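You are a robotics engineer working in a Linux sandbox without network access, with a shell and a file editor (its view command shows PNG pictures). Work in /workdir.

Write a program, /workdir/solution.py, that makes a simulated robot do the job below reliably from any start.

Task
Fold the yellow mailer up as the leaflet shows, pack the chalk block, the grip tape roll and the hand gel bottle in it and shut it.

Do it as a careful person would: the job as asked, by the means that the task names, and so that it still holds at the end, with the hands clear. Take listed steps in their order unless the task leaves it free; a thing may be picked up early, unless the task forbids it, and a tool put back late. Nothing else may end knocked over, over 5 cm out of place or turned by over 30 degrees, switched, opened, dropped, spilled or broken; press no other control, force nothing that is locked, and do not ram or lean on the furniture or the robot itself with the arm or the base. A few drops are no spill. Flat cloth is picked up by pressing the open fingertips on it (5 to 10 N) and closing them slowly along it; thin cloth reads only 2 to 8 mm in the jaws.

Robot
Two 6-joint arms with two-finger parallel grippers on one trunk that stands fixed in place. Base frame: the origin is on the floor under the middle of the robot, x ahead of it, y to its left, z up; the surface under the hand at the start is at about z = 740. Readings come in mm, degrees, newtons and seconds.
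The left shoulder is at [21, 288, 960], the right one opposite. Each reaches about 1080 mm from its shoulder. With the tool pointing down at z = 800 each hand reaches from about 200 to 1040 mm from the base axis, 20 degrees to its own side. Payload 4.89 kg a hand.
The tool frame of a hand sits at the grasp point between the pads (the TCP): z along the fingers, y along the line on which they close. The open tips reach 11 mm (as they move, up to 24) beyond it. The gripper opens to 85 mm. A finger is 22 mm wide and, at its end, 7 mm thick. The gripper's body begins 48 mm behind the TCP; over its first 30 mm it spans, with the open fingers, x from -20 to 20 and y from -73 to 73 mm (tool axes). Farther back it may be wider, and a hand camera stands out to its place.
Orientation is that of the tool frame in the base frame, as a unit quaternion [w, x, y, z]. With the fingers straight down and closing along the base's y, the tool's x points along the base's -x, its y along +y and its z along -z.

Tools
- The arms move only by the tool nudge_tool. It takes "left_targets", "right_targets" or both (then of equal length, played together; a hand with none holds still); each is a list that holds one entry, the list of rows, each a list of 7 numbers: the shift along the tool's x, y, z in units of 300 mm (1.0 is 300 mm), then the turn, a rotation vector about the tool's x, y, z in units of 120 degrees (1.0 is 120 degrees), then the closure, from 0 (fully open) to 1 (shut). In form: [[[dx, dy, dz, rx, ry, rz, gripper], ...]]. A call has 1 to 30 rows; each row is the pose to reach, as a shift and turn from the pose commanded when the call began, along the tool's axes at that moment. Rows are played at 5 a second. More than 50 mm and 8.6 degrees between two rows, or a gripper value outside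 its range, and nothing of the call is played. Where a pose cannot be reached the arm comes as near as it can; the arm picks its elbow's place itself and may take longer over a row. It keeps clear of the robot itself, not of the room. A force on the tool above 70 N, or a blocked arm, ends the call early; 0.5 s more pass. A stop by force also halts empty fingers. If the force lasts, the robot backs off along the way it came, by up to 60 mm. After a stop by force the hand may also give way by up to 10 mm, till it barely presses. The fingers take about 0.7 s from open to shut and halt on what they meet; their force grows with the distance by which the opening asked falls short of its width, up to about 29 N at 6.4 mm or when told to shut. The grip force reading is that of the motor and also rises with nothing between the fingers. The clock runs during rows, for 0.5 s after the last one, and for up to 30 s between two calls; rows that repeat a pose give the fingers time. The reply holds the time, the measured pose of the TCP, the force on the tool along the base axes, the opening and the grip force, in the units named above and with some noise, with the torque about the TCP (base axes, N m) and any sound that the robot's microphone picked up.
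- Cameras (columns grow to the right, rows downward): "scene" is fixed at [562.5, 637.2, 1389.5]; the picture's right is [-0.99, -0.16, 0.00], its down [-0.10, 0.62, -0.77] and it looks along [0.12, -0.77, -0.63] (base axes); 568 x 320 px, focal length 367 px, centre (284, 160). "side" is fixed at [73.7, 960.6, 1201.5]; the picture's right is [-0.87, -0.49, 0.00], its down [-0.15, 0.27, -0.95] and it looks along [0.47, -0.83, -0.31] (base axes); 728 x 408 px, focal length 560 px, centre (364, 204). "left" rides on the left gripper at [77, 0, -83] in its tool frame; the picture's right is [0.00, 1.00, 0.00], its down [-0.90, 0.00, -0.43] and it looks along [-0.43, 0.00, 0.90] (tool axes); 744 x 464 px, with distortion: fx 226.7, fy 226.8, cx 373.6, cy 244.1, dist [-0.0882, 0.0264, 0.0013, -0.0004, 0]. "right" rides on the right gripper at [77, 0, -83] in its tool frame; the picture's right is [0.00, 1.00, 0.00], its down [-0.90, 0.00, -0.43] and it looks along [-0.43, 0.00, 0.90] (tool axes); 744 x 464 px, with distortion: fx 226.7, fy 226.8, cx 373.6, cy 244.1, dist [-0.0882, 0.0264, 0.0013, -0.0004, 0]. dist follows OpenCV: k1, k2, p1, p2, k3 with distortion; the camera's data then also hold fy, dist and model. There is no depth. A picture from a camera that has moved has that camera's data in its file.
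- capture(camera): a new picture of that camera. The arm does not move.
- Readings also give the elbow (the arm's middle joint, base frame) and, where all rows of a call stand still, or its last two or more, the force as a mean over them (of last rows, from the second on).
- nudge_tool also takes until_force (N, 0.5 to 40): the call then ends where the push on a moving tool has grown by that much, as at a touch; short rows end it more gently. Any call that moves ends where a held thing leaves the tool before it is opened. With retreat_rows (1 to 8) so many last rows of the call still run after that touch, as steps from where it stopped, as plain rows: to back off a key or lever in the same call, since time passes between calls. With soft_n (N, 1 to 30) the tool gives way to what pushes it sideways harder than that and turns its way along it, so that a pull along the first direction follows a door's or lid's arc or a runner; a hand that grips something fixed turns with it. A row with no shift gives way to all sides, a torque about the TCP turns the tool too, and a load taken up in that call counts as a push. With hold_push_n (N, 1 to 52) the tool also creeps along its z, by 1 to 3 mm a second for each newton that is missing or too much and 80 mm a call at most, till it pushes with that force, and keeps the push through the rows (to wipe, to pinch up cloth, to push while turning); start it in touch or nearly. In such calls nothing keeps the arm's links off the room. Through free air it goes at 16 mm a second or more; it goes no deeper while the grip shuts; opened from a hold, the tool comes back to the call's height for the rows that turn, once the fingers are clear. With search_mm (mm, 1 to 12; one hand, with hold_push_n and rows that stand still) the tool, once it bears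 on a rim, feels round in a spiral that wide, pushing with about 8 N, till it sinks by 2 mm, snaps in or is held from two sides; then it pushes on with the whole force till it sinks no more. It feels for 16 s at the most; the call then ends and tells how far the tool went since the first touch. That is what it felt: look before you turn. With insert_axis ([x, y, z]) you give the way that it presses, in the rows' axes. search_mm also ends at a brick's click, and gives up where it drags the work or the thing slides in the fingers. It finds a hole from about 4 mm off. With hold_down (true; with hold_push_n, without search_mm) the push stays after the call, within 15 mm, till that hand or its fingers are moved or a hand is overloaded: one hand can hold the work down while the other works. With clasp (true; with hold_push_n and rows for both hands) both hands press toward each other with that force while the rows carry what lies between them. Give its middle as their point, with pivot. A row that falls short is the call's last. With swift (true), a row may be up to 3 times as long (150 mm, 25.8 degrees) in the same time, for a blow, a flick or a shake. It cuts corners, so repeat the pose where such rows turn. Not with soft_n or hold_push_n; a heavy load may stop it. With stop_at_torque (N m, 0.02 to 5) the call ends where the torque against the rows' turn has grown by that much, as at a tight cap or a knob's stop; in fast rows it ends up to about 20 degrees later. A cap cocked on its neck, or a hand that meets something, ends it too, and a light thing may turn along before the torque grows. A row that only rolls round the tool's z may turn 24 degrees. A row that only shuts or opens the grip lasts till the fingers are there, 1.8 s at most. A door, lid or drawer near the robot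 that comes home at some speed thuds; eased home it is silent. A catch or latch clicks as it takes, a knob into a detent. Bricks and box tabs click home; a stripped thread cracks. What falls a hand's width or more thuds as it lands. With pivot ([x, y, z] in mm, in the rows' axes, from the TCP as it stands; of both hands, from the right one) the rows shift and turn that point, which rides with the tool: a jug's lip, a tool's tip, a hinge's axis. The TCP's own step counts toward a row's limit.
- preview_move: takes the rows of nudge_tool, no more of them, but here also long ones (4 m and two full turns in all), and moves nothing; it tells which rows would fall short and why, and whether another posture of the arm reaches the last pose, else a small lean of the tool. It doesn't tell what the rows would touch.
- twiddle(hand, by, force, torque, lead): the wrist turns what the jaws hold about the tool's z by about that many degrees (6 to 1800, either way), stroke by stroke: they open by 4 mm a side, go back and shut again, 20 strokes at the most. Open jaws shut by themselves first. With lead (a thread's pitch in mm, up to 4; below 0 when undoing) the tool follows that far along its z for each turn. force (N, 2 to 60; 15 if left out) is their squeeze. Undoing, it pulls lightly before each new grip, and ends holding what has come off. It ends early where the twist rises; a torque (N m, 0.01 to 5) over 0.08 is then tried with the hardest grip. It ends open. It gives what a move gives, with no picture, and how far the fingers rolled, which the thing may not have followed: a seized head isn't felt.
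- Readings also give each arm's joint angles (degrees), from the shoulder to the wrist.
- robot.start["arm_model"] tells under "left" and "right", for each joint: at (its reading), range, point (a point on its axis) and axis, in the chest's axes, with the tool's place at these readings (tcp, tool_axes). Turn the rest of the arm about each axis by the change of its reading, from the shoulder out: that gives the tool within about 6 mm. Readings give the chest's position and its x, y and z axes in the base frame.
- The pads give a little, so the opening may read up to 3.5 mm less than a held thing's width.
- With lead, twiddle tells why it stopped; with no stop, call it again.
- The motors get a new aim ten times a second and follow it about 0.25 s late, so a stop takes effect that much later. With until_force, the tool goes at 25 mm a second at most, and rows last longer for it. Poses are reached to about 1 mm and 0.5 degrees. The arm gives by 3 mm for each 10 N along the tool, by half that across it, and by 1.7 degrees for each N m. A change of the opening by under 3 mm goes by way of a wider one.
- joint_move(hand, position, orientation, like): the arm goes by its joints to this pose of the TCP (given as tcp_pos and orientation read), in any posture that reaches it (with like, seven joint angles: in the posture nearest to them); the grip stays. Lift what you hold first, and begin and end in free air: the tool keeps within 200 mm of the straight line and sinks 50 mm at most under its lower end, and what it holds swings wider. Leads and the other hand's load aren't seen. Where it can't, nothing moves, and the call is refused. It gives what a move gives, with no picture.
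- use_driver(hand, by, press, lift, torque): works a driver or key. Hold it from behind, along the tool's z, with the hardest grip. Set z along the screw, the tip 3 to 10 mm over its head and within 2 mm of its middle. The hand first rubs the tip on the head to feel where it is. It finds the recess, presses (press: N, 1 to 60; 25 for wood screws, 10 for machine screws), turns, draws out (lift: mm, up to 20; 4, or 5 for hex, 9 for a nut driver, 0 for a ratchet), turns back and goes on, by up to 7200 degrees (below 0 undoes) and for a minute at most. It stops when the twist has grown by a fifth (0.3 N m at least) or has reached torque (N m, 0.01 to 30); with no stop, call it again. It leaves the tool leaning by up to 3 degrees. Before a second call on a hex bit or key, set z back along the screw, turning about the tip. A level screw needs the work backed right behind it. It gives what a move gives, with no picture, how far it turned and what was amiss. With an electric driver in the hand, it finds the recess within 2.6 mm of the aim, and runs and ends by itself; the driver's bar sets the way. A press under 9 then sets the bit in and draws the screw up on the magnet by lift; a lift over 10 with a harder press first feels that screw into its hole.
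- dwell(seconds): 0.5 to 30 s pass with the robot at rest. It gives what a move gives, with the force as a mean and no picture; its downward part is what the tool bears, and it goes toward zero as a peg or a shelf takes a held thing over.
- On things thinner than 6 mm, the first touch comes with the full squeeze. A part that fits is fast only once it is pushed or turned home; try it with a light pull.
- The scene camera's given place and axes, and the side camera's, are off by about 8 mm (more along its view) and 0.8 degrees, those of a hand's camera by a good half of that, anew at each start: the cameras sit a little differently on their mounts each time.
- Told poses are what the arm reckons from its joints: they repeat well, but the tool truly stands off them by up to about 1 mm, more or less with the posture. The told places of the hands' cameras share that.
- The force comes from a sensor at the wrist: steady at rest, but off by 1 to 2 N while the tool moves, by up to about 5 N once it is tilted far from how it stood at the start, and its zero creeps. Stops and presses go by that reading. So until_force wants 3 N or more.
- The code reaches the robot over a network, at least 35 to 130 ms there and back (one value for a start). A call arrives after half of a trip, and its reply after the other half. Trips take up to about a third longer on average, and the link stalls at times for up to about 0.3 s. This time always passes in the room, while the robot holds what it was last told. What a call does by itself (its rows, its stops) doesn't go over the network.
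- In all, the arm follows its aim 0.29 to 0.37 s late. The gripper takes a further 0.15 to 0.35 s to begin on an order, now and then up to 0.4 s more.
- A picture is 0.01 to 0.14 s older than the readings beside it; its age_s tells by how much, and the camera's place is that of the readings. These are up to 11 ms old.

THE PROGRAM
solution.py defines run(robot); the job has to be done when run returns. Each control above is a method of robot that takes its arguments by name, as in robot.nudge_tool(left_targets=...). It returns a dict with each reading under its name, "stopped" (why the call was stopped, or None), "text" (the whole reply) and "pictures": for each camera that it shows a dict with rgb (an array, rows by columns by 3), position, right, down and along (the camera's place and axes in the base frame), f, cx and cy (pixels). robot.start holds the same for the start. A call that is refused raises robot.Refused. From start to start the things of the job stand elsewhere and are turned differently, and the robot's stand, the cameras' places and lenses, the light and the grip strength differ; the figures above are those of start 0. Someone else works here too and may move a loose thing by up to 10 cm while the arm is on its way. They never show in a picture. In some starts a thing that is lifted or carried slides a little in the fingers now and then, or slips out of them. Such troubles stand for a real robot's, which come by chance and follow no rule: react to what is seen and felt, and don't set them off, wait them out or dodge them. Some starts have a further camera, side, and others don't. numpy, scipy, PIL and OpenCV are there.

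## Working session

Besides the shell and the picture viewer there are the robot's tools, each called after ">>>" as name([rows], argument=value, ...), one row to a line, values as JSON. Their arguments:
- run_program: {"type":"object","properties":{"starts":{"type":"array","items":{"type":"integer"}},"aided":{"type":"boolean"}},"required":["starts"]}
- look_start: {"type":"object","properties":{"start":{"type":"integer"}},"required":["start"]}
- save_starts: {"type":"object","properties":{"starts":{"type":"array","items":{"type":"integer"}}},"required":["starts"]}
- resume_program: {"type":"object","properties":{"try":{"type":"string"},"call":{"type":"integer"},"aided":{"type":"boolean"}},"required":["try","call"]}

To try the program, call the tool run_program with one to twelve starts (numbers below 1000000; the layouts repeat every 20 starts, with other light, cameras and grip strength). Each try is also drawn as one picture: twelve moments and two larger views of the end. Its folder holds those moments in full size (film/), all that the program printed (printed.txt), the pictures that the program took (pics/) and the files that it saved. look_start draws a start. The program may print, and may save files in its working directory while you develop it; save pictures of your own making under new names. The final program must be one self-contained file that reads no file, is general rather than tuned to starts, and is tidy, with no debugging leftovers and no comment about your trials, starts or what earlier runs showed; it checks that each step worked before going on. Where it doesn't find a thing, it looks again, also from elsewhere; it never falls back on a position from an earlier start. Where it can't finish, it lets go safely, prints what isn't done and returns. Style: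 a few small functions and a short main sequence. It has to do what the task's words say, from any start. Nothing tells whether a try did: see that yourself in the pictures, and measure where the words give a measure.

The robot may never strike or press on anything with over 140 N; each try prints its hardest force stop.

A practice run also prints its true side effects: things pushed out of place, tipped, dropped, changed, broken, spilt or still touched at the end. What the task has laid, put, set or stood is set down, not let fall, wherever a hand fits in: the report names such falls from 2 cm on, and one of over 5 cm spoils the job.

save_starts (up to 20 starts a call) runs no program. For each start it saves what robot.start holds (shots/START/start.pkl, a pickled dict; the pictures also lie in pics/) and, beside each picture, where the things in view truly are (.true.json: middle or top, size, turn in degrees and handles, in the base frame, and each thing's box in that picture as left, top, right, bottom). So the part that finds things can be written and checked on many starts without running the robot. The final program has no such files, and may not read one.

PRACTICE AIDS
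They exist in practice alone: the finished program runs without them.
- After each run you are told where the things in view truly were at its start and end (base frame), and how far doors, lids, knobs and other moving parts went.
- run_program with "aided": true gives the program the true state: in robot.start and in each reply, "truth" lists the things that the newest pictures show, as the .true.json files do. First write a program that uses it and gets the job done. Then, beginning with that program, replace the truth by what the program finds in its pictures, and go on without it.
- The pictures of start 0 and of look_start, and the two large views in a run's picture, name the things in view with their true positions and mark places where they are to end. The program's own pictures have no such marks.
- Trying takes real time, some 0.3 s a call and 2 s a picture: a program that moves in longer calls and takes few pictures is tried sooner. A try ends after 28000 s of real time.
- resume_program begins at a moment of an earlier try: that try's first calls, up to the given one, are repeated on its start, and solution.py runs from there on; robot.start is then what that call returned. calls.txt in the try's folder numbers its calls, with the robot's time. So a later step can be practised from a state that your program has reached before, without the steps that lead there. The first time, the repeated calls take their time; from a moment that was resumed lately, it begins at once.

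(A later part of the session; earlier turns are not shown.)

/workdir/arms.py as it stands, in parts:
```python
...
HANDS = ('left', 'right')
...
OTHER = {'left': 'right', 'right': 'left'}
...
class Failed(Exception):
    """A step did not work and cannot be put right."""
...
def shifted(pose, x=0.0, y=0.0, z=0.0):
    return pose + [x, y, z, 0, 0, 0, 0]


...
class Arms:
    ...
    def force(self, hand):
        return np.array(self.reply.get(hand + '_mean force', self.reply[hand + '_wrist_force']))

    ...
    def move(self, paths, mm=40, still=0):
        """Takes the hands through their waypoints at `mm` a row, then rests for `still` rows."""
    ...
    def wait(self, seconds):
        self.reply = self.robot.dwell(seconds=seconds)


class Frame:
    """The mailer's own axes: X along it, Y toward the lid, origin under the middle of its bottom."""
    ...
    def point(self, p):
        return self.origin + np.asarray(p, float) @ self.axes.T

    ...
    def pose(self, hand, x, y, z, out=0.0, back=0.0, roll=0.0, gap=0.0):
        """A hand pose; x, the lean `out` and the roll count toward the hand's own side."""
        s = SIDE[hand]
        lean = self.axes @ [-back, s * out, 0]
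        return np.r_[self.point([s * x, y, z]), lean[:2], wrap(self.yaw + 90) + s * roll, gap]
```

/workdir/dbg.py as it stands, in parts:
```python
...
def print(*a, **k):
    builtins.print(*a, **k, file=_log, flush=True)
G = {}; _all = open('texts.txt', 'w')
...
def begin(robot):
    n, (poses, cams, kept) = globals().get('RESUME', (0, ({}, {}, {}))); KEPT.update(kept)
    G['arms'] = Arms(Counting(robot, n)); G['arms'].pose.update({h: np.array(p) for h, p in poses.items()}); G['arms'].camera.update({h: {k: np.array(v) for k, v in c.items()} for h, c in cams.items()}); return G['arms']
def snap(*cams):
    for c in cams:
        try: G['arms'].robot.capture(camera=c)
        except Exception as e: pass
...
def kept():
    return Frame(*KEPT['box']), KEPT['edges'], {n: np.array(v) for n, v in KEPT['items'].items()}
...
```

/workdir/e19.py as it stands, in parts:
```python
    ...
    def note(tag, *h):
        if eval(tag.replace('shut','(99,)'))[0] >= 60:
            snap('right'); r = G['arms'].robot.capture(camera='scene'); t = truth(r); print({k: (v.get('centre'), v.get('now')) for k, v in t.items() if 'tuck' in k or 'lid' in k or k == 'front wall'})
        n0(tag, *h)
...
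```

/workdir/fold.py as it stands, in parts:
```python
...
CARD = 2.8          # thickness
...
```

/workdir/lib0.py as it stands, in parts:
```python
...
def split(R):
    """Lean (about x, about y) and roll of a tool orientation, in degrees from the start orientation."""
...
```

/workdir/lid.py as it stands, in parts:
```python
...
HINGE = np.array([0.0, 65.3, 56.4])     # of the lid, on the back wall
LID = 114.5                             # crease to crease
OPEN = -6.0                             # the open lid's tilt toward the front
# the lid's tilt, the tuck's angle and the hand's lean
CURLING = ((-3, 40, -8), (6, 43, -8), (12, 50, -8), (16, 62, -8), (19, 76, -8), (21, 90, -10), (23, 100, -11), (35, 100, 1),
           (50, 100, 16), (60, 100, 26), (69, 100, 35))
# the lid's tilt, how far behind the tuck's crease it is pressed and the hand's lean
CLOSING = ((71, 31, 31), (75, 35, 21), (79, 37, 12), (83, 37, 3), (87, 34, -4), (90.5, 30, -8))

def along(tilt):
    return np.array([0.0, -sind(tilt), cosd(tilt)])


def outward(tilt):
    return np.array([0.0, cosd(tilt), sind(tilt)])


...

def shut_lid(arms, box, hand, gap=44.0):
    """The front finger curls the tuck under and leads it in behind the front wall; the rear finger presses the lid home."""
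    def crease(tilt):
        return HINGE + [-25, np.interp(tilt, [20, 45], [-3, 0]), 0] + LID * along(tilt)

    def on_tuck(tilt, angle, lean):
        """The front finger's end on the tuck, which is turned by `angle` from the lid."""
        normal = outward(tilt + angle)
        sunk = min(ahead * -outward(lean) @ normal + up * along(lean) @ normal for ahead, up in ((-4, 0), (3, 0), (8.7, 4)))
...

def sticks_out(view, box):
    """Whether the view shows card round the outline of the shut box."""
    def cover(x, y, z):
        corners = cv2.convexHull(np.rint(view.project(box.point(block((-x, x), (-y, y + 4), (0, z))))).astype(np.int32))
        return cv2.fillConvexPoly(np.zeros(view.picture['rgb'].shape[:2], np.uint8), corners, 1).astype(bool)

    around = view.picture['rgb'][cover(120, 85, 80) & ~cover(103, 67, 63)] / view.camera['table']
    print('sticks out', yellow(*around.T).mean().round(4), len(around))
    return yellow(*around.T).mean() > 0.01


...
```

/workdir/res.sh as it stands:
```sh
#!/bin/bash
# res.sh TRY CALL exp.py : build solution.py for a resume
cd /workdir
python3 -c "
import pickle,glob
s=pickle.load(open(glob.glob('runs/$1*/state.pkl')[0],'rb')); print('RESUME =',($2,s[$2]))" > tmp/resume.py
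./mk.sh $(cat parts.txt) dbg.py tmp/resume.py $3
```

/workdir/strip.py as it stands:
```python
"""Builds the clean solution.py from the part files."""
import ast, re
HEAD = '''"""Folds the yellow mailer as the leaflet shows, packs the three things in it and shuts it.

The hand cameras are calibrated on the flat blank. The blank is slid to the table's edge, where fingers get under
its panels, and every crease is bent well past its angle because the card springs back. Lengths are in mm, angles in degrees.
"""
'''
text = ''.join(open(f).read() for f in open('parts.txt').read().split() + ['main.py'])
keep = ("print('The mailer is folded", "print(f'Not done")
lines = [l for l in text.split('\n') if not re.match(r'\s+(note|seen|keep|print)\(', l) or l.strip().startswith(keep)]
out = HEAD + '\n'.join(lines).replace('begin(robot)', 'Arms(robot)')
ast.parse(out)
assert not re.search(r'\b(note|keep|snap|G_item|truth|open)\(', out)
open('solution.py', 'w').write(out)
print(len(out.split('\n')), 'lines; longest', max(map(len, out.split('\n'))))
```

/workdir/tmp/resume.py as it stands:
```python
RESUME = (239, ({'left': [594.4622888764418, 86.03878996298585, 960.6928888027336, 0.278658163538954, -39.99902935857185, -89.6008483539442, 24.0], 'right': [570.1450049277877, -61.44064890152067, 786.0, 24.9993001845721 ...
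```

```bash
cd /workdir; cp lid.py tmp/lid_058.py; python3 - <<'E'
s=open('lid.py').read()
s=s.replace("""(21, 90, -10), (23, 100, -11), (35, 100, 1),
           (50, 100, 16), (60, 100, 26), (69, 100, 35))""","""(21, 90, -10), (23, 100, -12), (35, 100, -6),
           (50, 98, 7), (60, 99, 17), (69, 100, 28))""")
a=s.index('def shut_lid'); b=s.index('def sticks_out')
s=s[:a]+'''def tuck_crease(tilt):
    return HINGE + [-25, np.interp(tilt, [20, 45], [-3, 0]), 0] + LID * along(tilt)


def curl_tuck(arms, box, hand):
    """Takes lid and tuck between the fingers and leads the tuck in behind the front wall; backs out if they wedge there."""
    def on_tuck(tilt, angle, lean):
        """The front finger's end on the tuck, which is turned by `angle` from the lid."""
        normal = outward(tilt + angle)
        sunk = min(ahead * -outward(lean) @ normal + up * along(lean) @ normal for ahead, up in ((-4, 0), (3, 0), (8.7, 4)))
        end = tuck_crease(tilt) + 35 * along(tilt + angle) + (CARD / 2 - sunk) * normal
        return box.pose(hand, *(end + (4 + SPAN / 2) * outward(lean)), back=-lean, roll=90, gap=SPAN)

    start = on_tuck(-14, 40, -8)
    arms.move({hand: [shifted(start, z=45)] * 3 + [start]}, mm=20)
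    for done, stage in enumerate(CURLING):
        arms.move({hand: [on_tuck(*stage)]}, mm=4, still=1)
        note(str(stage), hand)
        if arms.reply[hand + '_grip_width'] > SPAN + 7 or np.linalg.norm(arms.force(hand)) > 20:
            arms.move({hand: [on_tuck(*stage) for stage in CURLING[:done][::-1]] + [start]}, mm=6)
            note('backed out', hand)
            return False
    return True


def shut_lid(arms, box, hand):
    """The front finger curls the tuck under and leads it in; the rear finger presses the lid home."""
    def on_lid(tilt, inset, lean):
        """The rear finger's end on the lid, `inset` from the tuck's crease."""
        end = tuck_crease(tilt) - inset * along(tilt) + CARD / 2 * outward(tilt)
        return box.pose(hand, *(end - SPAN / 2 * outward(lean)), back=-lean, roll=90, gap=SPAN)

    for _ in range(3):
        if curl_tuck(arms, box, hand):
            break
        box = Frame(*box.point([0, -3.5, 0])[:2], box.yaw)
    else:
        raise Failed('the lid jams')
    for stage in CLOSING:
        arms.move({hand: [on_lid(*stage)]}, mm=3, still=2)
        note(str(stage), hand)
    arms.wait(10)
    arms.move({hand: [on_lid(tilt, 30, -8) for tilt in (86, 78, 60)]}, mm=6)
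    note('shut', hand)


'''+s[b:]
s=s.replace("""OPEN = -6.0                             # the open lid's tilt toward the front
""","""OPEN = -6.0                             # the open lid's tilt toward the front
SPAN = 44.0                             # the opening of the hand that shuts it
""")
open('lid.py','w').write(s)
E
grep -n "SPAN" *.py | grep -v -E "^(lid|good|solution)" | head -3
cat > e20.py <<'E'
def run(robot):
    arms = begin(robot); box, edges, items = kept(); G['box'] = box
    try:
        shut_lid(arms, Frame(*box.point([0, OFFSET, 0])[:2], box.yaw), 'left')
    except Failed as e:
        print('FAILED', e)
    note('end')
E
cat > try20.sh <<'E'
#!/bin/bash
cd /workdir; (echo "OFFSET = $1"; cat e20.py) > tmp/e20.py; ./res.sh 059_start219 236 tmp/e20.py
E
cat > lidlog <<'E'
#!/usr/bin/env python3
import sys,re,glob,os
d=sorted(glob.glob('/workdir/runs/*'),key=os.path.getmtime)[-1] if len(sys.argv)<2 else sys.argv[1]
for l in open(d+'/log.txt'):
    if re.search(r'^#\d+ (\((2[3]|[3-9])\d*[,.]|backed|shut|end)',l):
        g=lambda k:(re.search(r'\b'+k+r'=(-?\d+)',l) or [0,'?'])[1]
        print(re.search(r'^#\d+ (.*?) t\d',l)[1],'b%s f%s l%s t%s g%s'%(g('bwall'),g('fwall'),g('lid'),g('tflap'),(re.search(r' g(\d+)',l) or [0,'?'])[1]),re.sub(' +',' ',(re.search(r'F\[.*?\]',l) or [''])[0]), l.split()[-4] if 'end' in l else '')
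    elif 'FAILED' in l or 'stopped' in l: print(l[:120])
E
chmod +x try20.sh lidlog; ./try20.sh 0
```

```text
(no output)
```

>>> resume_program(try="059_start219", call=236, aided=true)

```text
start 219: the program ran to its end; ended at 622 s after 32 calls; force stops 0; side effects: kit box right side is still touched; kit box right roll is still touched; picture: runs/060_start219/film.png
truly, at the start (base frame, mm): yellow mailer middle [686.0, 163.0, 741.0], turned -105.0 degrees; chalk block middle [589.0, -209.0, 755.0], turned 42.0 degrees; yellow mailer inside top [690.0, 162.0, 743.0], turned -105.0 degrees; grip tape roll middle [752.0, -199.0, 752.0], turned 11.0 degrees; hand gel bottle middle [831.0, -114.0, 751.0], turned -8.0 degrees; yellow mailer front wall middle [603.0, 186.0, 741.0], turned to 0.0 degrees (shut 90.0, open 0.0); vinyl hand weight middle [644.0, -340.0, 764.0], turned 0.0 degrees; yellow mailer left front ear middle [636.0, 302.0, 741.0], turned to -0.0 degrees (shut 90.0, open 0.0); vinyl hand weight middle [732.0, -340.0, 761.0], turned 0.0 degrees; yellow mailer left outer wall middle [720.0, 284.0, 741.0], turned to -0.0 degrees (shut 90.0, open 0.0); vinyl hand weight middle [556.0, -340.0, 761.0], turned 0.0 degrees; yellow mailer right front ear middle [572.0, 69.0, 741.0], turned to -0.0 degrees (shut 90.0, open 0.0); yellow mailer left wall top middle [728.0, 314.0, 741.0], turned to 0.0 degrees (shut 90.0, open 0.0); yellow mailer back wall middle [770.0, 140.0, 741.0], turned to -0.0 degrees (shut 90.0, open 0.0); vinyl hand weight middle [820.0, -340.0, 764.0], turned 0.0 degrees; yellow mailer right outer wall middle [653.0, 41.0, 741.0], turned to -0.0 degrees (shut 90.0, open 0.0)
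truly, at the end (base frame, mm): yellow mailer middle [570.0, 62.0, 741.0], turned -91.0 degrees; chalk block middle [580.0, 73.0, 758.0], turned -1.0 degrees; yellow mailer inside top [574.0, 62.0, 743.0], turned -91.0 degrees; grip tape roll middle [567.0, 13.0, 755.0], turned 82.0 degrees; hand gel bottle middle [575.0, 121.0, 754.0], turned 2.0 degrees; yellow mailer right wall top middle [568.0, -32.0, 797.0], turned to 86.3 degrees (shut 90.0, open 0.0); yellow mailer right lid wing middle [569.0, -25.0, 776.0], turned to 89.0 degrees (shut 90.0, open 0.0); yellow mailer right outer wall middle [568.0, -36.0, 769.0], turned to 90.4 degrees (shut 90.0, open 0.0); yellow mailer right inner wall middle [568.0, -29.0, 770.0], turned to 93.0 degrees (shut 90.0, open 0.0); yellow mailer right back ear middle [601.0, -34.0, 768.0], turned to 90.0 degrees (shut 90.0, open 0.0); yellow mailer right front ear middle [533.0, -32.0, 770.0], turned to 90.0 degrees (shut 90.0, open 0.0); yellow mailer lid middle [571.0, 62.0, 796.0], turned to 90.6 degrees (shut 90.0, open 0.0); yellow mailer tuck flap middle [514.0, 63.0, 771.0], turned to 88.5 degrees (shut 90.0, open 0.0); yellow mailer front wall middle [509.0, 63.0, 769.0], turned to 85.7 degrees (shut 90.0, open 0.0); yellow mailer back wall middle [629.0, 61.0, 769.0], turned to 90.1 degrees (shut 90.0, open 0.0); yellow mailer left wall top middle [571.0, 157.0, 797.0], turned to 87.9 degrees (shut 90.0, open 0.0)
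truly, parts that move: yellow mailer front wall turns from 90 (shut) to 0 (open) degrees: 0 at the start, 0 to 147.3 on the way, 85.7 at the end; yellow mailer left front ear turns from 90 (shut) to 0 (open) degrees: -0 at the start, -30.1 to 146.1 on the way, 89.5 at the end; yellow mailer left outer wall turns from 90 (shut) to 0 (open) degrees: -0 at the start, -0 to 90.5 on the way, 89.5 at the end; yellow mailer right front ear turns from 90 (shut) to 0 (open) degrees: -0 at the start, -30.1 to 146.9 on the way, 90 at the end; yellow mailer left wall top turns from 90 (shut) to 0 (open) degrees: 0 at the start, 0 to 98.3 on the way, 87.9 at the end; yellow mailer back wall turns from 90 (shut) to 0 (open) degrees: -0 at the start, -0.3 to 145.4 on the way, 90.1 at the end; yellow mailer right outer wall turns from 90 (shut) to 0 (open) degrees: -0 at the start, -0.2 to 90.5 on the way, 90.4 at the end; yellow mailer right back ear turns from 90 (shut) to 0 (open) degrees: 0 at the start, -21.7 to 144.5 on the way, 90 at the end
```

```bash
cd /workdir; ./lidlog
```

```text
(6, 43, -8) b90 f86 l4 t40 g44 F[0.1 0.8 0.8] 
(23, 100, -12) b91 f86 l20 t102 g45 F[-0.3 -1.1 6.6] 
(35, 100, -6) b91 f86 l32 t108 g45 F[-1.5 -2.3 4.8] 
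(50, 98, 7) b91 f86 l42 t101 g59 F[-0.9 -1.4 2.9] 
backed out b91 f86 l15 t63 g43 F[-0.2 -0.5 0.1] 
(6, 43, -8) b91 f86 l15 t63 g43 F[-0.2 0.7 0.9] 
(23, 100, -12) b91 f86 l24 t99 g44 F[-1.1 -2.2 4.3] 
(35, 100, -6) b91 f86 l36 t104 g44 F[-0.9 -1.2 3.6] 
(50, 98, 7) b91 f86 l50 t105 g44 F[-1.5 -3.3 3.7] 
(60, 99, 17) b91 f86 l61 t108 g44 F[-0.8 -4.6 3.7] 
(69, 100, 28) b91 f86 l70 t109 g44 F[-1.2 -4.9 2.8] 
(71, 31, 31) b91 f86 l71 t105 g44 F[-1.3 -5.2 2.3] 
(75, 35, 21) b91 f86 l71 t103 g44 F[ 1.4 -4.4 1.3] 
(79, 37, 12) b90 f86 l76 t97 g45 F[ 0.5 -5.5 4.6] 
(83, 37, 3) b90 f86 l81 t95 g44 F[-0.7 -2.3 4. ] 
(87, 34, -4) b90 f86 l86 t92 g44 F[-0.6 0.7 2.8] 
(90.5, 30, -8) b90 f86 l90 t89 g44 F[-0.6 1.2 2.6] 
shut b90 f86 l91 t88 g43 F[-0.2 -0.5 -0.3] 
end b90 f86 l91 t88 g?  [570.0,
```

```bash
cd /workdir; cat > e21.py <<'E'
CURLING = CURLING[:8] + ((40, 99, -2), (44, 99, 1), (47, 98, 4), (50, 98, 7))
_note = note
def note(tag, *hands):
    _note(tag, *hands)
    if tag[:3] in ('(23', '(35', '(40', '(44', '(47', '(50'): snap('left')
def run(robot):
    arms = begin(robot); box, edges, items = kept(); G['box'] = box
    curl_tuck(arms, box, 'left')
E
./res.sh 059_start219 236 e21.py
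```

```text
(no output)
```

>>> resume_program(try="059_start219", call=236, aided=true)

```text
start 219: the program ran to its end; ended at 572 s after 19 calls; force stops 0; side effects: kit box lid is still touched; kit box flap is still touched; kit box right side is still touched; kit box right roll is still touched; picture: runs/061_start219/film.png
truly, at the start (base frame, mm): yellow mailer middle [686.0, 163.0, 741.0], turned -105.0 degrees; chalk block middle [589.0, -209.0, 755.0], turned 42.0 degrees; yellow mailer inside top [690.0, 162.0, 743.0], turned -105.0 degrees; grip tape roll middle [752.0, -199.0, 752.0], turned 11.0 degrees; hand gel bottle middle [831.0, -114.0, 751.0], turned -8.0 degrees; yellow mailer front wall middle [603.0, 186.0, 741.0], turned to 0.0 degrees (shut 90.0, open 0.0); vinyl hand weight middle [644.0, -340.0, 764.0], turned 0.0 degrees; yellow mailer left front ear middle [636.0, 302.0, 741.0], turned to -0.0 degrees (shut 90.0, open 0.0); vinyl hand weight middle [732.0, -340.0, 761.0], turned 0.0 degrees; yellow mailer left outer wall middle [720.0, 284.0, 741.0], turned to -0.0 degrees (shut 90.0, open 0.0); vinyl hand weight middle [556.0, -340.0, 761.0], turned 0.0 degrees; yellow mailer right front ear middle [572.0, 69.0, 741.0], turned to -0.0 degrees (shut 90.0, open 0.0); yellow mailer left wall top middle [728.0, 314.0, 741.0], turned to 0.0 degrees (shut 90.0, open 0.0); yellow mailer back wall middle [770.0, 140.0, 741.0], turned to -0.0 degrees (shut 90.0, open 0.0); vinyl hand weight middle [820.0, -340.0, 764.0], turned 0.0 degrees; yellow mailer right outer wall middle [653.0, 41.0, 741.0], turned to -0.0 degrees (shut 90.0, open 0.0)
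truly, at the end (base frame, mm): yellow mailer middle [569.0, 62.0, 741.0], turned -91.0 degrees; chalk block middle [579.0, 73.0, 758.0], turned 0.0 degrees; grip tape roll middle [567.0, 13.0, 755.0], turned 83.0 degrees; hand gel bottle middle [575.0, 121.0, 754.0], turned 3.0 degrees; yellow mailer right lid wing middle [570.0, -26.0, 824.0], turned to 88.6 degrees (shut 90.0, open 0.0); yellow mailer right wall top middle [568.0, -34.0, 797.0], turned to 86.2 degrees (shut 90.0, open 0.0); yellow mailer tuck flap middle [536.0, 62.0, 855.0], turned to 110.6 degrees (shut 90.0, open 0.0); yellow mailer right outer wall middle [568.0, -37.0, 769.0], turned to 89.5 degrees (shut 90.0, open 0.0); yellow mailer lid middle [586.0, 61.0, 837.0], turned to 43.7 degrees (shut 90.0, open 0.0); yellow mailer right front ear middle [533.0, -33.0, 770.0], turned to 89.5 degrees (shut 90.0, open 0.0); yellow mailer front wall middle [508.0, 62.0, 769.0], turned to 85.8 degrees (shut 90.0, open 0.0); yellow mailer left lid wing middle [572.0, 149.0, 824.0], turned to 87.8 degrees (shut 90.0, open 0.0); yellow mailer back wall middle [628.0, 61.0, 769.0], turned to 91.3 degrees (shut 90.0, open 0.0); yellow mailer left wall top middle [570.0, 157.0, 797.0], turned to 87.9 degrees (shut 90.0, open 0.0); yellow mailer left inner wall middle [570.0, 153.0, 770.0], turned to 91.3 degrees (shut 90.0, open 0.0); yellow mailer left front ear middle [535.0, 157.0, 770.0], turned to 89.5 degrees (shut 90.0, open 0.0)
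truly, parts that move: yellow mailer front wall turns from 90 (shut) to 0 (open) degrees: 0 at the start, 0 to 85.8 on the way, 85.8 at the end; yellow mailer left front ear turns from 90 (shut) to 0 (open) degrees: -0 at the start, -0 to 89.5 on the way, 89.5 at the end; yellow mailer left outer wall turns from 90 (shut) to 0 (open) degrees: -0 at the start, -0 to -0 on the way, -0 at the end; yellow mailer right front ear turns from 90 (shut) to 0 (open) degrees: -0 at the start, -0 to 89.5 on the way, 89.5 at the end; yellow mailer left wall top turns from 90 (shut) to 0 (open) degrees: 0 at the start, 0 to 87.9 on the way, 87.9 at the end; yellow mailer back wall turns from 90 (shut) to 0 (open) degrees: -0 at the start, -0 to 91.3 on the way, 91.3 at the end; yellow mailer right outer wall turns from 90 (shut) to 0 (open) degrees: -0 at the start, -0 to 89.5 on the way, 89.5 at the end; yellow mailer right wall top turns from 90 (shut) to 0 (open) degrees: 86.2 at the start, 86.2 to 86.2 on the way, 86.2 at the end
```

```bash
cd /workdir; ./lidlog; rm -f tmp/c/*; cp $(ls runs/061*/pics/*_left.png | tail -6) tmp/c/; ./sheet 'tmp/c/*.png' 3 480 220 140 540 440
```

```text
(6, 43, -8) b90 f86 l4 t40 g44 F[-0.2 0.7 0.1] 
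(23, 100, -12) b91 f86 l20 t103 g44 F[-0.3 -1.8 6. ] 
(35, 100, -6) b91 f86 l31 t108 g44 F[-0.2 -1.5 4.6] 
(40, 99, -2) b91 f86 l36 t109 g44 F[ 0.2 -2.2 3.6] 
(44, 99, 1) b91 f86 l38 t110 g45 F[ 0.8 -1.6 4.1] 
(47, 98, 4) b91 f86 l41 t110 g45 F[-0.2 -1.1 3.5] 
(50, 98, 7) b91 f86 l44 t111 g45 F[-0.3 -1.7 4.2] 
```

View /workdir/tmp/sheet.png

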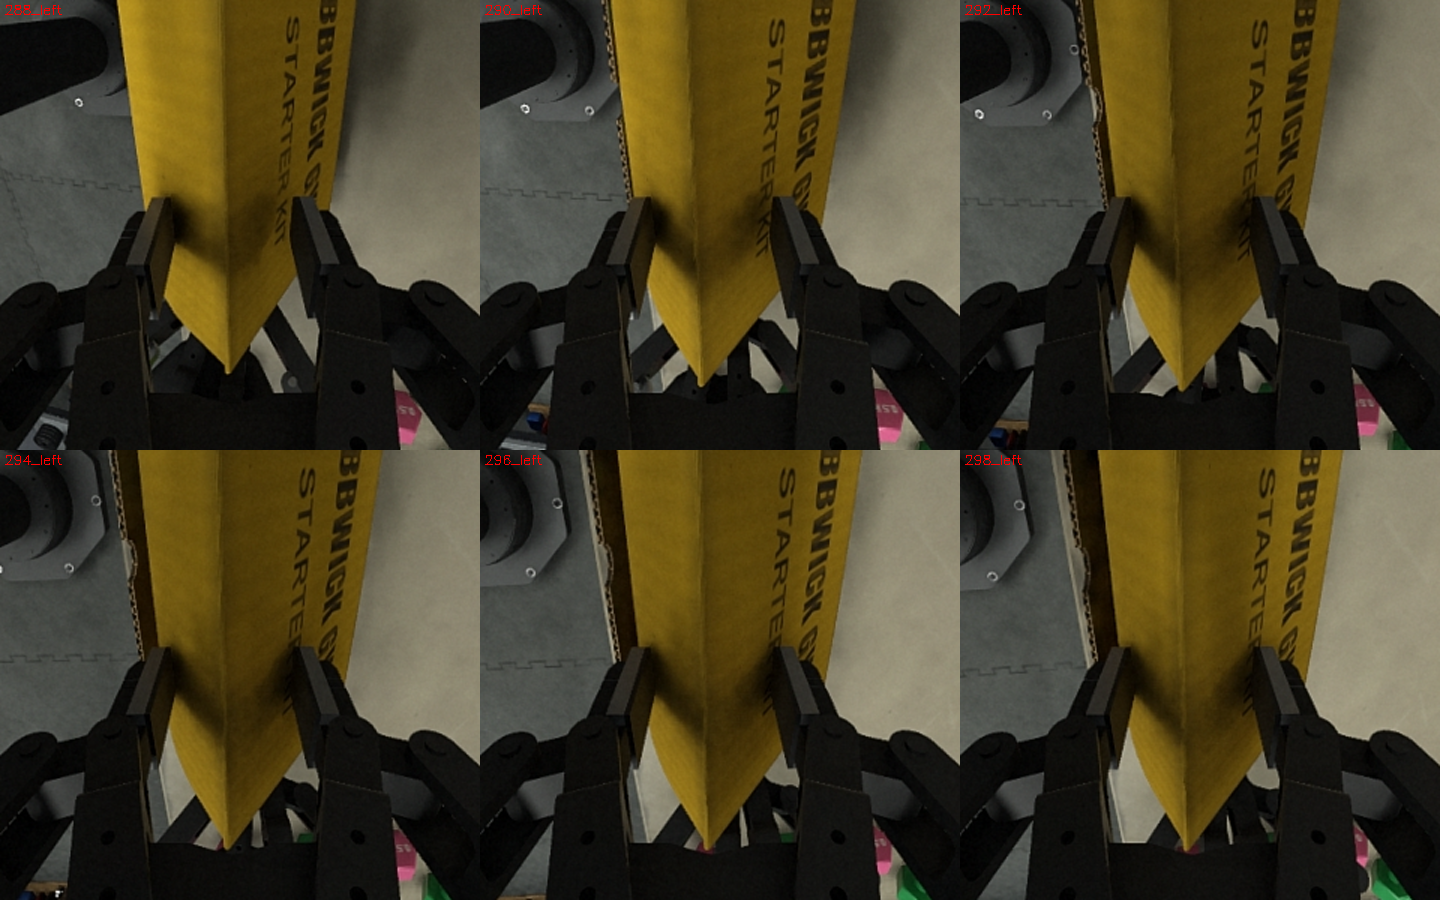

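```bash
cd /workdir; python3 - <<'E'
s=open('lid.py').read()
s=s.replace("(50, 98, 7), (60, 99, 17), (69, 100, 28))","(50, 100, 8), (60, 100, 18), (69, 100, 28))")
s=s.replace("np.interp(tilt, [20, 45], [-3, 0])","np.interp(tilt, [57, 70], [-3, 0])")
s=s.replace("SPAN = 44.0","SPAN = 40.0")
s=s.replace("((71, 31, 31), (75, 35, 21), (79, 37, 12), (83, 37, 3), (87, 34, -4), (90.5, 30, -8))","((71, 28.5, 31), (75, 32, 21), (79, 33.5, 12), (83, 33, 3), (87, 30, -4), (90.5, 27, -8))")
s=s.replace("on_lid(tilt, 30, -8)","on_lid(tilt, 27, -8)")
open('lid.py','w').write(s)
E
./try20.sh 2
```

```text
(no output)
```

>>> resume_program(try="059_start219", call=236, aided=true)

```text
start 219: the program ran to its end; ended at 595 s after 22 calls; force stops 0; side effects: kit box right roll is still touched; picture: runs/062_start219/film.png
truly, at the start (base frame, mm): yellow mailer middle [686.0, 163.0, 741.0], turned -105.0 degrees; chalk block middle [589.0, -209.0, 755.0], turned 42.0 degrees; yellow mailer inside top [690.0, 162.0, 743.0], turned -105.0 degrees; grip tape roll middle [752.0, -199.0, 752.0], turned 11.0 degrees; hand gel bottle middle [831.0, -114.0, 751.0], turned -8.0 degrees; yellow mailer front wall middle [603.0, 186.0, 741.0], turned to 0.0 degrees (shut 90.0, open 0.0); vinyl hand weight middle [644.0, -340.0, 764.0], turned 0.0 degrees; yellow mailer left front ear middle [636.0, 302.0, 741.0], turned to -0.0 degrees (shut 90.0, open 0.0); vinyl hand weight middle [732.0, -340.0, 761.0], turned 0.0 degrees; yellow mailer left outer wall middle [720.0, 284.0, 741.0], turned to -0.0 degrees (shut 90.0, open 0.0); vinyl hand weight middle [556.0, -340.0, 761.0], turned 0.0 degrees; yellow mailer right front ear middle [572.0, 69.0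, 741.0], turned to -0.0 degrees (shut 90.0, open 0.0); yellow mailer left wall top middle [728.0, 314.0, 741.0], turned to 0.0 degrees (shut 90.0, open 0.0); yellow mailer back wall middle [770.0, 140.0, 741.0], turned to -0.0 degrees (shut 90.0, open 0.0); vinyl hand weight middle [820.0, -340.0, 764.0], turned 0.0 degrees; yellow mailer right outer wall middle [653.0, 41.0, 741.0], turned to -0.0 degrees (shut 90.0, open 0.0)
truly, at the end (base frame, mm): yellow mailer middle [578.0, 61.0, 741.0], turned -91.0 degrees; chalk block middle [587.0, 72.0, 758.0], turned -1.0 degrees; yellow mailer inside top [582.0, 61.0, 743.0], turned -91.0 degrees; grip tape roll middle [574.0, 11.0, 755.0], turned 82.0 degrees; hand gel bottle middle [583.0, 121.0, 754.0], turned 2.0 degrees; yellow mailer right wall top middle [576.0, -34.0, 797.0], turned to 86.2 degrees (shut 90.0, open 0.0); yellow mailer right lid wing middle [576.0, -26.0, 775.0], turned to 88.8 degrees (shut 90.0, open 0.0); yellow mailer right outer wall middle [576.0, -38.0, 769.0], turned to 89.5 degrees (shut 90.0, open 0.0); yellow mailer right inner wall middle [576.0, -30.0, 770.0], turned to 93.0 degrees (shut 90.0, open 0.0); yellow mailer right front ear middle [541.0, -33.0, 770.0], turned to 89.5 degrees (shut 90.0, open 0.0); yellow mailer lid middle [578.0, 61.0, 795.0], turned to 90.2 degrees (shut 90.0, open 0.0); yellow mailer tuck flap middle [521.0, 62.0, 770.0], turned to 89.0 degrees (shut 90.0, open 0.0); yellow mailer front wall middle [517.0, 62.0, 769.0], turned to 85.8 degrees (shut 90.0, open 0.0); yellow mailer back wall middle [636.0, 60.0, 769.0], turned to 90.9 degrees (shut 90.0, open 0.0); yellow mailer left wall top middle [580.0, 156.0, 797.0], turned to 87.9 degrees (shut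 90.0, open 0.0); yellow mailer left lid wing middle [579.0, 148.0, 775.0], turned to 88.8 degrees (shut 90.0, open 0.0)
truly, parts that move: yellow mailer front wall turns from 90 (shut) to 0 (open) degrees: 0 at the start, 0 to 85.8 on the way, 85.8 at the end; yellow mailer left front ear turns from 90 (shut) to 0 (open) degrees: -0 at the start, -0 to -0 on the way, -0 at the end; yellow mailer left outer wall turns from 90 (shut) to 0 (open) degrees: -0 at the start, -0 to -0 on the way, -0 at the end; yellow mailer right front ear turns from 90 (shut) to 0 (open) degrees: -0 at the start, -0 to 89.5 on the way, 89.5 at the end; yellow mailer left wall top turns from 90 (shut) to 0 (open) degrees: 0 at the start, 0 to 87.9 on the way, 87.9 at the end; yellow mailer back wall turns from 90 (shut) to 0 (open) degrees: -0 at the start, -0 to 90.9 on the way, 90.9 at the end; yellow mailer right outer wall turns from 90 (shut) to 0 (open) degrees: -0 at the start, -0 to 89.7 on the way, 89.5 at the end; yellow mailer right wall top turns from 90 (shut) to 0 (open) degrees: 86.2 at the start, 86.2 to 86.2 on the way, 86.2 at the end
```

```bash
cd /workdir; ./lidlog; ./try20.sh -6
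```

```text
(6, 43, -8) b90 f86 l3 t40 g40 F[-0.6 0.4 0.9] 
(23, 100, -12) b91 f86 l21 t104 g41 F[ 0. -0.6 5.8] 
(35, 100, -6) b91 f86 l33 t108 g41 F[-0.5 -1.6 4.3] 
(50, 100, 8) b91 f86 l46 t110 g41 F[-1.6 -1.6 3.4] 
(60, 100, 18) b91 f86 l57 t112 g42 F[-0.9 -3.6 4. ] 
   #248: stopped in row 5 (left hand): the held thing left the tool; the commanded pose is now the measured one

(69, 100, 28) b91 f86 l66 t112 g42 F[-0.9 -3.3 3.2] 
(71, 28.5, 31) b91 f86 l67 t111 g41 F[-0.6 -3.3 2.2] 
(75, 32, 21) b91 f86 l71 t100 g42 F[-0.7 -4.4 3.3] 
   #252: stopped in row 3 (left hand): the held thing left the tool; the commanded pose is now the measured one

(79, 33.5, 12) b91 f86 l76 t97 g40 F[-0.8 -1.7 3.5] 
(83, 33, 3) b91 f86 l80 t96 g40 F[ 0.3 -1.1 3.3] 
(87, 30, -4) b91 f86 l86 t92 g40 F[-0.1 0.1 3.1] 
(90.5, 27, -8) b91 f86 l90 t89 g40 F[-0.2 0.4 2.3] 
shut b91 f86 l90 t89 g40 F[ 0.2 -0.4 -0.8] 
end b91 f86 l90 t89 g?  [578.0,
```

>>> resume_program(try="059_start219", call=236, aided=true)

```text
start 219: the program ran to its end; ended at 594 s after 21 calls; force stops 0; side effects: kit box right roll is still touched; picture: runs/063_start219/film.png
truly, at the start (base frame, mm): yellow mailer middle [686.0, 163.0, 741.0], turned -105.0 degrees; chalk block middle [589.0, -209.0, 755.0], turned 42.0 degrees; yellow mailer inside top [690.0, 162.0, 743.0], turned -105.0 degrees; grip tape roll middle [752.0, -199.0, 752.0], turned 11.0 degrees; hand gel bottle middle [831.0, -114.0, 751.0], turned -8.0 degrees; yellow mailer front wall middle [603.0, 186.0, 741.0], turned to 0.0 degrees (shut 90.0, open 0.0); vinyl hand weight middle [644.0, -340.0, 764.0], turned 0.0 degrees; yellow mailer left front ear middle [636.0, 302.0, 741.0], turned to -0.0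 degrees (shut 90.0, open 0.0); vinyl hand weight middle [732.0, -340.0, 761.0], turned 0.0 degrees; yellow mailer left outer wall middle [720.0, 284.0, 741.0], turned to -0.0 degrees (shut 90.0, open 0.0); vinyl hand weight middle [556.0, -340.0, 761.0], turned 0.0 degrees; yellow mailer right front ear middle [572.0, 69.0, 741.0], turned to -0.0 degrees (shut 90.0, open 0.0); yellow mailer left wall top middle [728.0, 314.0, 741.0], turned to 0.0 degrees (shut 90.0, open 0.0); yellow mailer back wall middle [770.0, 140.0, 741.0], turned to -0.0 degrees (shut 90.0, open 0.0); vinyl hand weight middle [820.0, -340.0, 764.0], turned 0.0 degrees; yellow mailer right outer wall middle [653.0, 41.0, 741.0], turned to -0.0 degrees (shut 90.0, open 0.0)
truly, at the end (base frame, mm): yellow mailer middle [573.0, 61.0, 741.0], turned -91.0 degrees; chalk block middle [583.0, 72.0, 758.0], turned -1.0 degrees; yellow mailer inside top [577.0, 61.0, 743.0], turned -91.0 degrees; grip tape roll middle [569.0, 12.0, 755.0], turned 82.0 degrees; hand gel bottle middle [579.0, 120.0, 754.0], turned 2.0 degrees; yellow mailer right wall top middle [570.0, -34.0, 797.0], turned to 86.2 degrees (shut 90.0, open 0.0); yellow mailer right lid wing middle [570.0, -26.0, 775.0], turned to 88.8 degrees (shut 90.0, open 0.0); yellow mailer right outer wall middle [570.0, -37.0, 769.0], turned to 89.5 degrees (shut 90.0, open 0.0); yellow mailer right inner wall middle [570.0, -30.0, 770.0], turned to 93.0 degrees (shut 90.0, open 0.0); yellow mailer right front ear middle [535.0, -33.0, 770.0], turned to 89.5 degrees (shut 90.0, open 0.0); yellow mailer lid middle [573.0, 61.0, 795.0], turned to 90.0 degrees (shut 90.0, open 0.0); yellow mailer tuck flap middle [516.0, 63.0, 770.0], turned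 to 89.3 degrees (shut 90.0, open 0.0); yellow mailer front wall middle [511.0, 63.0, 769.0], turned to 85.2 degrees (shut 90.0, open 0.0); yellow mailer back wall middle [631.0, 60.0, 769.0], turned to 91.2 degrees (shut 90.0, open 0.0); yellow mailer left wall top middle [575.0, 157.0, 797.0], turned to 87.9 degrees (shut 90.0, open 0.0); yellow mailer left lid wing middle [574.0, 149.0, 775.0], turned to 88.8 degrees (shut 90.0, open 0.0)
truly, parts that move: yellow mailer front wall turns from 90 (shut) to 0 (open) degrees: 0 at the start, 0 to 85.8 on the way, 85.2 at the end; yellow mailer left front ear turns from 90 (shut) to 0 (open) degrees: -0 at the start, -0 to -0 on the way, -0 at the end; yellow mailer left outer wall turns from 90 (shut) to 0 (open) degrees: -0 at the start, -0 to -0 on the way, -0 at the end; yellow mailer right front ear turns from 90 (shut) to 0 (open) degrees: -0 at the start, -0 to 89.5 on the way, 89.5 at the end; yellow mailer left wall top turns from 90 (shut) to 0 (open) degrees: 0 at the start, 0 to 87.9 on the way, 87.9 at the end; yellow mailer back wall turns from 90 (shut) to 0 (open) degrees: -0 at the start, -0 to 91.4 on the way, 91.2 at the end; yellow mailer right outer wall turns from 90 (shut) to 0 (open) degrees: -0 at the start, -0 to 89.8 on the way, 89.5 at the end; yellow mailer right wall top turns from 90 (shut) to 0 (open) degrees: 86.2 at the start, 86.2 to 86.2 on the way, 86.2 at the end
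```

```bash
cd /workdir; ./lidlog
```

```text
(6, 43, -8) b90 f86 l6 t41 g40 F[-0.1 1. 0.7] 
(23, 100, -12) b91 f86 l22 t97 g41 F[-0.7 -1.2 5.8] 
(35, 100, -6) b91 f86 l34 t96 g42 F[-0.8 -1.4 4.8] 
(50, 100, 8) b91 f86 l49 t98 g42 F[-0.4 -1.4 2.4] 
(60, 100, 18) b91 f86 l59 t99 g42 F[ 0.5 -2.8 4. ] 
(69, 100, 28) b91 f86 l68 t102 g41 F[-0.5 -4.1 2.7] 
   #249: stopped in row 3 (left hand): the held thing left the tool; the commanded pose is now the measured one

(71, 28.5, 31) b91 f86 l69 t99 g40 F[-1. -4.3 2.6] 
(75, 32, 21) b91 f85 l72 t98 g40 F[ 0.1 -2. 3.2] 
(79, 33.5, 12) b91 f85 l76 t97 g40 F[ 0.9 -1.4 3.2] 
(83, 33, 3) b91 f85 l81 t95 g40 F[ 0.1 -0.4 2.2] 
(87, 30, -4) b91 f85 l86 t92 g40 F[0. 1.5 2.9] 
(90.5, 27, -8) b91 f85 l90 t90 g40 F[-0.7 0.2 3.2] 
shut b91 f85 l90 t89 g40 F[-0.5 -0.2 -0.2] 
end b91 f85 l90 t89 g?  [573.0,
```

```bash
cd /workdir; for d in runs/053* runs/054* runs/060*; do echo -n "$d "; sed -n '/wall pressed/,$p' $d/log.txt | grep -B1 'left the tool' | grep -o -E '^#[0-9]+ \([^)]*\)' | tr '\n' ' '; sed -n '/wall pressed/,$p' $d/log.txt | grep -E '\((-3|60|69|71|75|83|90[.5]*),' | grep -o -E '\[[0-9.]+, -?[0-9.]+, 74' | cut -d, -f1 | tr -d '[' | tr '\n' ' '; echo; done; for d in runs/062* runs/063*; do grep -E '^#2[45]' $d/log.txt | grep -o -E '\[[0-9.]+, -?[0-9.]+, 74' | cut -d, -f1 | tr -d '[' | tr '\n' ' '; echo; done; grep -A14 '^#248' runs/062*/texts.txt | cut -c1-220 | head -24; grep -n "def hold\b\|def hold(" -A16 fold.py
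```

```text
runs/053_start60 564.0 564.0 565.0 565.0 565.0 
runs/053_start61 677.0 677.0 677.0 677.0 677.0 
runs/053_start62 #248 (75, 18) 569.0 569.0 569.0 569.0 568.0 
runs/053_start63 #266 (75, 18) 572.0 572.0 572.0 572.0 571.0 
runs/053_start64 #252 (70, 33) #254 (75, 18) 571.0 571.0 571.0 572.0 576.0 
runs/053_start65 #261 (75, 18) 622.0 622.0 622.0 622.0 622.0 
runs/053_start66 #267 (70, 33) 622.0 621.0 621.0 622.0 622.0 
runs/053_start68 #249 (75, 18) 563.0 563.0 564.0 564.0 563.0 
runs/053_start72 #256 (70, 33) 672.0 672.0 672.0 672.0 672.0 
runs/053_start74 #256 (75, 18) 562.0 562.0 562.0 562.0 561.0 
runs/053_start77 #248 (75, 18) 672.0 672.0 672.0 672.0 673.0 
runs/053_start78 
runs/054_start64 
runs/060_start219 
569.0 569.0 569.0 569.0 569.0 569.0 569.0 569.0 573.0 574.0 577.0 578.0 578.0 578.0 578.0 578.0 578.0 
569.0 569.0 569.0 569.0 569.0 569.0 569.0 569.0 569.0 573.0 573.0 573.0 573.0 573.0 573.0 573.0 573.0 
#248 nudge_tool t: 570.7
left_tcp_pos: [532.0, 39.5, 840.5]
left_orientation: [0.151, 0.694, 0.687, 0.153]
left_wrist_force: [-3.0, 1.3, 2.0]
left_ft_torque: [-0.11, -0.26, -0.03]
left_grip_width: 41.6
left_grasp_force: 3.6
left_joint angles: [31.2, 26.6, 0.0, 117.3, 165.5, 102.7, -61.8]
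left_elbow: [219.0, 315.0, 1340.1]
right_tcp_pos: [570.5, -50.4, 817.8]
right_orientation: [0.164, -0.684, 0.694, 0.151]
right_wrist_force: [-0.4, -0.6, 1.1]
right_ft_torque: [0.04, -0.03, 0.02]
right_grip_width: 0.0
right_grasp_force: 16.3
```

```bash
cd /workdir; python3 - <<'E'
s=open('lid.py').read()
s=s.replace("def curl_tuck(arms, box, hand):","def curl_tuck(arms, box, hand, holding):")
s=s.replace("arms.move({hand: [on_tuck(*stage)]}, mm=4, still=1)","arms.move({hand: [on_tuck(*stage)], **holding}, mm=4, still=1)")
s=s.replace("[::-1]] + [start]}, mm=6)","[::-1]] + [start], **holding}, mm=6)")
s=s.replace("""    for _ in range(3):
        if curl_tuck(arms, box, hand):""","""    holding = {OTHER[hand]: [arms.pose[OTHER[hand]]]}     # sent with each move, as a stop makes the holding hand go slack
    for _ in range(3):
        if curl_tuck(arms, box, hand, holding):""")
s=s.replace("arms.move({hand: [on_lid(*stage)]}, mm=3, still=2)","arms.move({hand: [on_lid(*stage)], **holding}, mm=3, still=2)")
s=s.replace("note(str(stage), hand)","note(str(stage), *HANDS)")
open('lid.py','w').write(s)
E
cat > lidlog <<'E'
#!/usr/bin/env python3
import sys,re,glob,os
d=sorted(glob.glob('/workdir/runs/*'),key=os.path.getmtime)[-1] if len(sys.argv)<2 else sys.argv[1]
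for l in open(d+'/log.txt'):
    if re.search(r'^#\d+ (\(([5-9]\d)[,.]|backed|end)',l):
        g=lambda k:(re.search(r'\b'+k+r'=(-?\d+)',l) or [0,'?'])[1]
        print(re.search(r'^#\d+ (.*?) t\d',l)[1],'l%s t%s g%s'%(g('lid'),g('tflap'),(re.search(r' g(\d+)',l) or [0,'?'])[1]),[[round(float(v)) for v in f.split()] for f in re.findall(r'F\[(.*?)\]',l)], l.split()[-4])
    elif 'FAILED' in l or 'stopped' in l: print(l[:50])
E
./try20.sh -7
```

```text
(no output)
```

>>> resume_program(try="059_start219", call=236, aided=true)

```text
start 219: the program ran to its end; ended at 594 s after 21 calls; force stops 0; side effects: kit box right side is still touched; kit box right roll is still touched; picture: runs/064_start219/film.png
truly, at the start (base frame, mm): yellow mailer middle [686.0, 163.0, 741.0], turned -105.0 degrees; chalk block middle [589.0, -209.0, 755.0], turned 42.0 degrees; yellow mailer inside top [690.0, 162.0, 743.0], turned -105.0 degrees; grip tape roll middle [752.0, -199.0, 752.0], turned 11.0 degrees; hand gel bottle middle [831.0, -114.0, 751.0], turned -8.0 degrees; yellow mailer front wall middle [603.0, 186.0, 741.0], turned to 0.0 degrees (shut 90.0, open 0.0); vinyl hand weight middle [644.0, -340.0, 764.0], turned 0.0 degrees; yellow mailer left front ear middle [636.0, 302.0, 741.0], turned to -0.0 degrees (shut 90.0, open 0.0); vinyl hand weight middle [732.0, -340.0, 761.0], turned 0.0 degrees; yellow mailer left outer wall middle [720.0, 284.0, 741.0], turned to -0.0 degrees (shut 90.0, open 0.0); vinyl hand weight middle [556.0, -340.0, 761.0], turned 0.0 degrees; yellow mailer right front ear middle [572.0, 69.0, 741.0], turned to -0.0 degrees (shut 90.0, open 0.0); yellow mailer left wall top middle [728.0, 314.0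, 741.0], turned to 0.0 degrees (shut 90.0, open 0.0); yellow mailer back wall middle [770.0, 140.0, 741.0], turned to -0.0 degrees (shut 90.0, open 0.0); vinyl hand weight middle [820.0, -340.0, 764.0], turned 0.0 degrees; yellow mailer right outer wall middle [653.0, 41.0, 741.0], turned to -0.0 degrees (shut 90.0, open 0.0)
truly, at the end (base frame, mm): yellow mailer middle [570.0, 62.0, 741.0], turned -91.0 degrees; chalk block middle [580.0, 73.0, 758.0], turned 0.0 degrees; yellow mailer inside top [574.0, 62.0, 743.0], turned -91.0 degrees; grip tape roll middle [567.0, 13.0, 755.0], turned 82.0 degrees; hand gel bottle middle [575.0, 121.0, 754.0], turned 3.0 degrees; yellow mailer right wall top middle [569.0, -33.0, 797.0], turned to 86.2 degrees (shut 90.0, open 0.0); yellow mailer right lid wing middle [568.0, -26.0, 775.0], turned to 89.0 degrees (shut 90.0, open 0.0); yellow mailer right outer wall middle [569.0, -36.0, 769.0], turned to 90.4 degrees (shut 90.0, open 0.0); yellow mailer right inner wall middle [569.0, -29.0, 770.0], turned to 93.0 degrees (shut 90.0, open 0.0); yellow mailer right front ear middle [534.0, -33.0, 770.0], turned to 90.0 degrees (shut 90.0, open 0.0); yellow mailer lid middle [570.0, 62.0, 795.0], turned to 90.2 degrees (shut 90.0, open 0.0); yellow mailer tuck flap middle [513.0, 62.0, 770.0], turned to 89.1 degrees (shut 90.0, open 0.0); yellow mailer front wall middle [509.0, 63.0, 769.0], turned to 85.7 degrees (shut 90.0, open 0.0); yellow mailer back wall middle [628.0, 61.0, 769.0], turned to 91.1 degrees (shut 90.0, open 0.0); yellow mailer left wall top middle [571.0, 157.0, 797.0], turned to 87.9 degrees (shut 90.0, open 0.0); yellow mailer left lid wing middle [570.0, 149.0, 775.0], turned to 88.8 degrees (shut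 90.0, open 0.0)
truly, parts that move: yellow mailer front wall turns from 90 (shut) to 0 (open) degrees: 0 at the start, 0 to 85.8 on the way, 85.7 at the end; yellow mailer left front ear turns from 90 (shut) to 0 (open) degrees: -0 at the start, -0 to -0 on the way, -0 at the end; yellow mailer left outer wall turns from 90 (shut) to 0 (open) degrees: -0 at the start, -0 to -0 on the way, -0 at the end; yellow mailer right front ear turns from 90 (shut) to 0 (open) degrees: -0 at the start, -0 to 90 on the way, 90 at the end; yellow mailer left wall top turns from 90 (shut) to 0 (open) degrees: 0 at the start, 0 to 87.9 on the way, 87.9 at the end; yellow mailer back wall turns from 90 (shut) to 0 (open) degrees: -0 at the start, -0 to 91.4 on the way, 91.1 at the end; yellow mailer right outer wall turns from 90 (shut) to 0 (open) degrees: -0 at the start, -0 to 90.4 on the way, 90.4 at the end; yellow mailer right wall top turns from 90 (shut) to 0 (open) degrees: 86.2 at the start, 86.2 to 86.2 on the way, 86.2 at the end
```

```bash
cd /workdir; ./lidlog; ./try20.sh 2
```

```text
(50, 100, 8) l49 t96 g42 [[-1, -2, 3], [1, 1, 24]] [569.0,
(60, 100, 18) l60 t97 g42 [[0, -2, 3], [0, 0, 24]] [569.0,
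   #248: stopped in row 5 (left hand): the held th
(69, 100, 28) l68 t101 g41 [[-1, -5, 2], [1, 0, 22]] [570.0,
(71, 28.5, 31) l69 t102 g40 [[-2, -5, 2], [1, 0, 22]] [570.0,
(75, 32, 21) l71 t99 g41 [[-1, -5, 4], [1, 0, 22]] [570.0,
(79, 33.5, 12) l75 t98 g40 [[1, -2, 4], [1, 0, 22]] [570.0,
(83, 33, 3) l80 t96 g40 [[0, 0, 3], [1, 0, 22]] [570.0,
(87, 30, -4) l86 t93 g40 [[0, 1, 2], [1, -1, 22]] [570.0,
(90.5, 27, -8) l90 t89 g40 [[-1, 0, 3], [1, -1, 22]] [570.0,
end l90 t89 g? [] [570.0,
```

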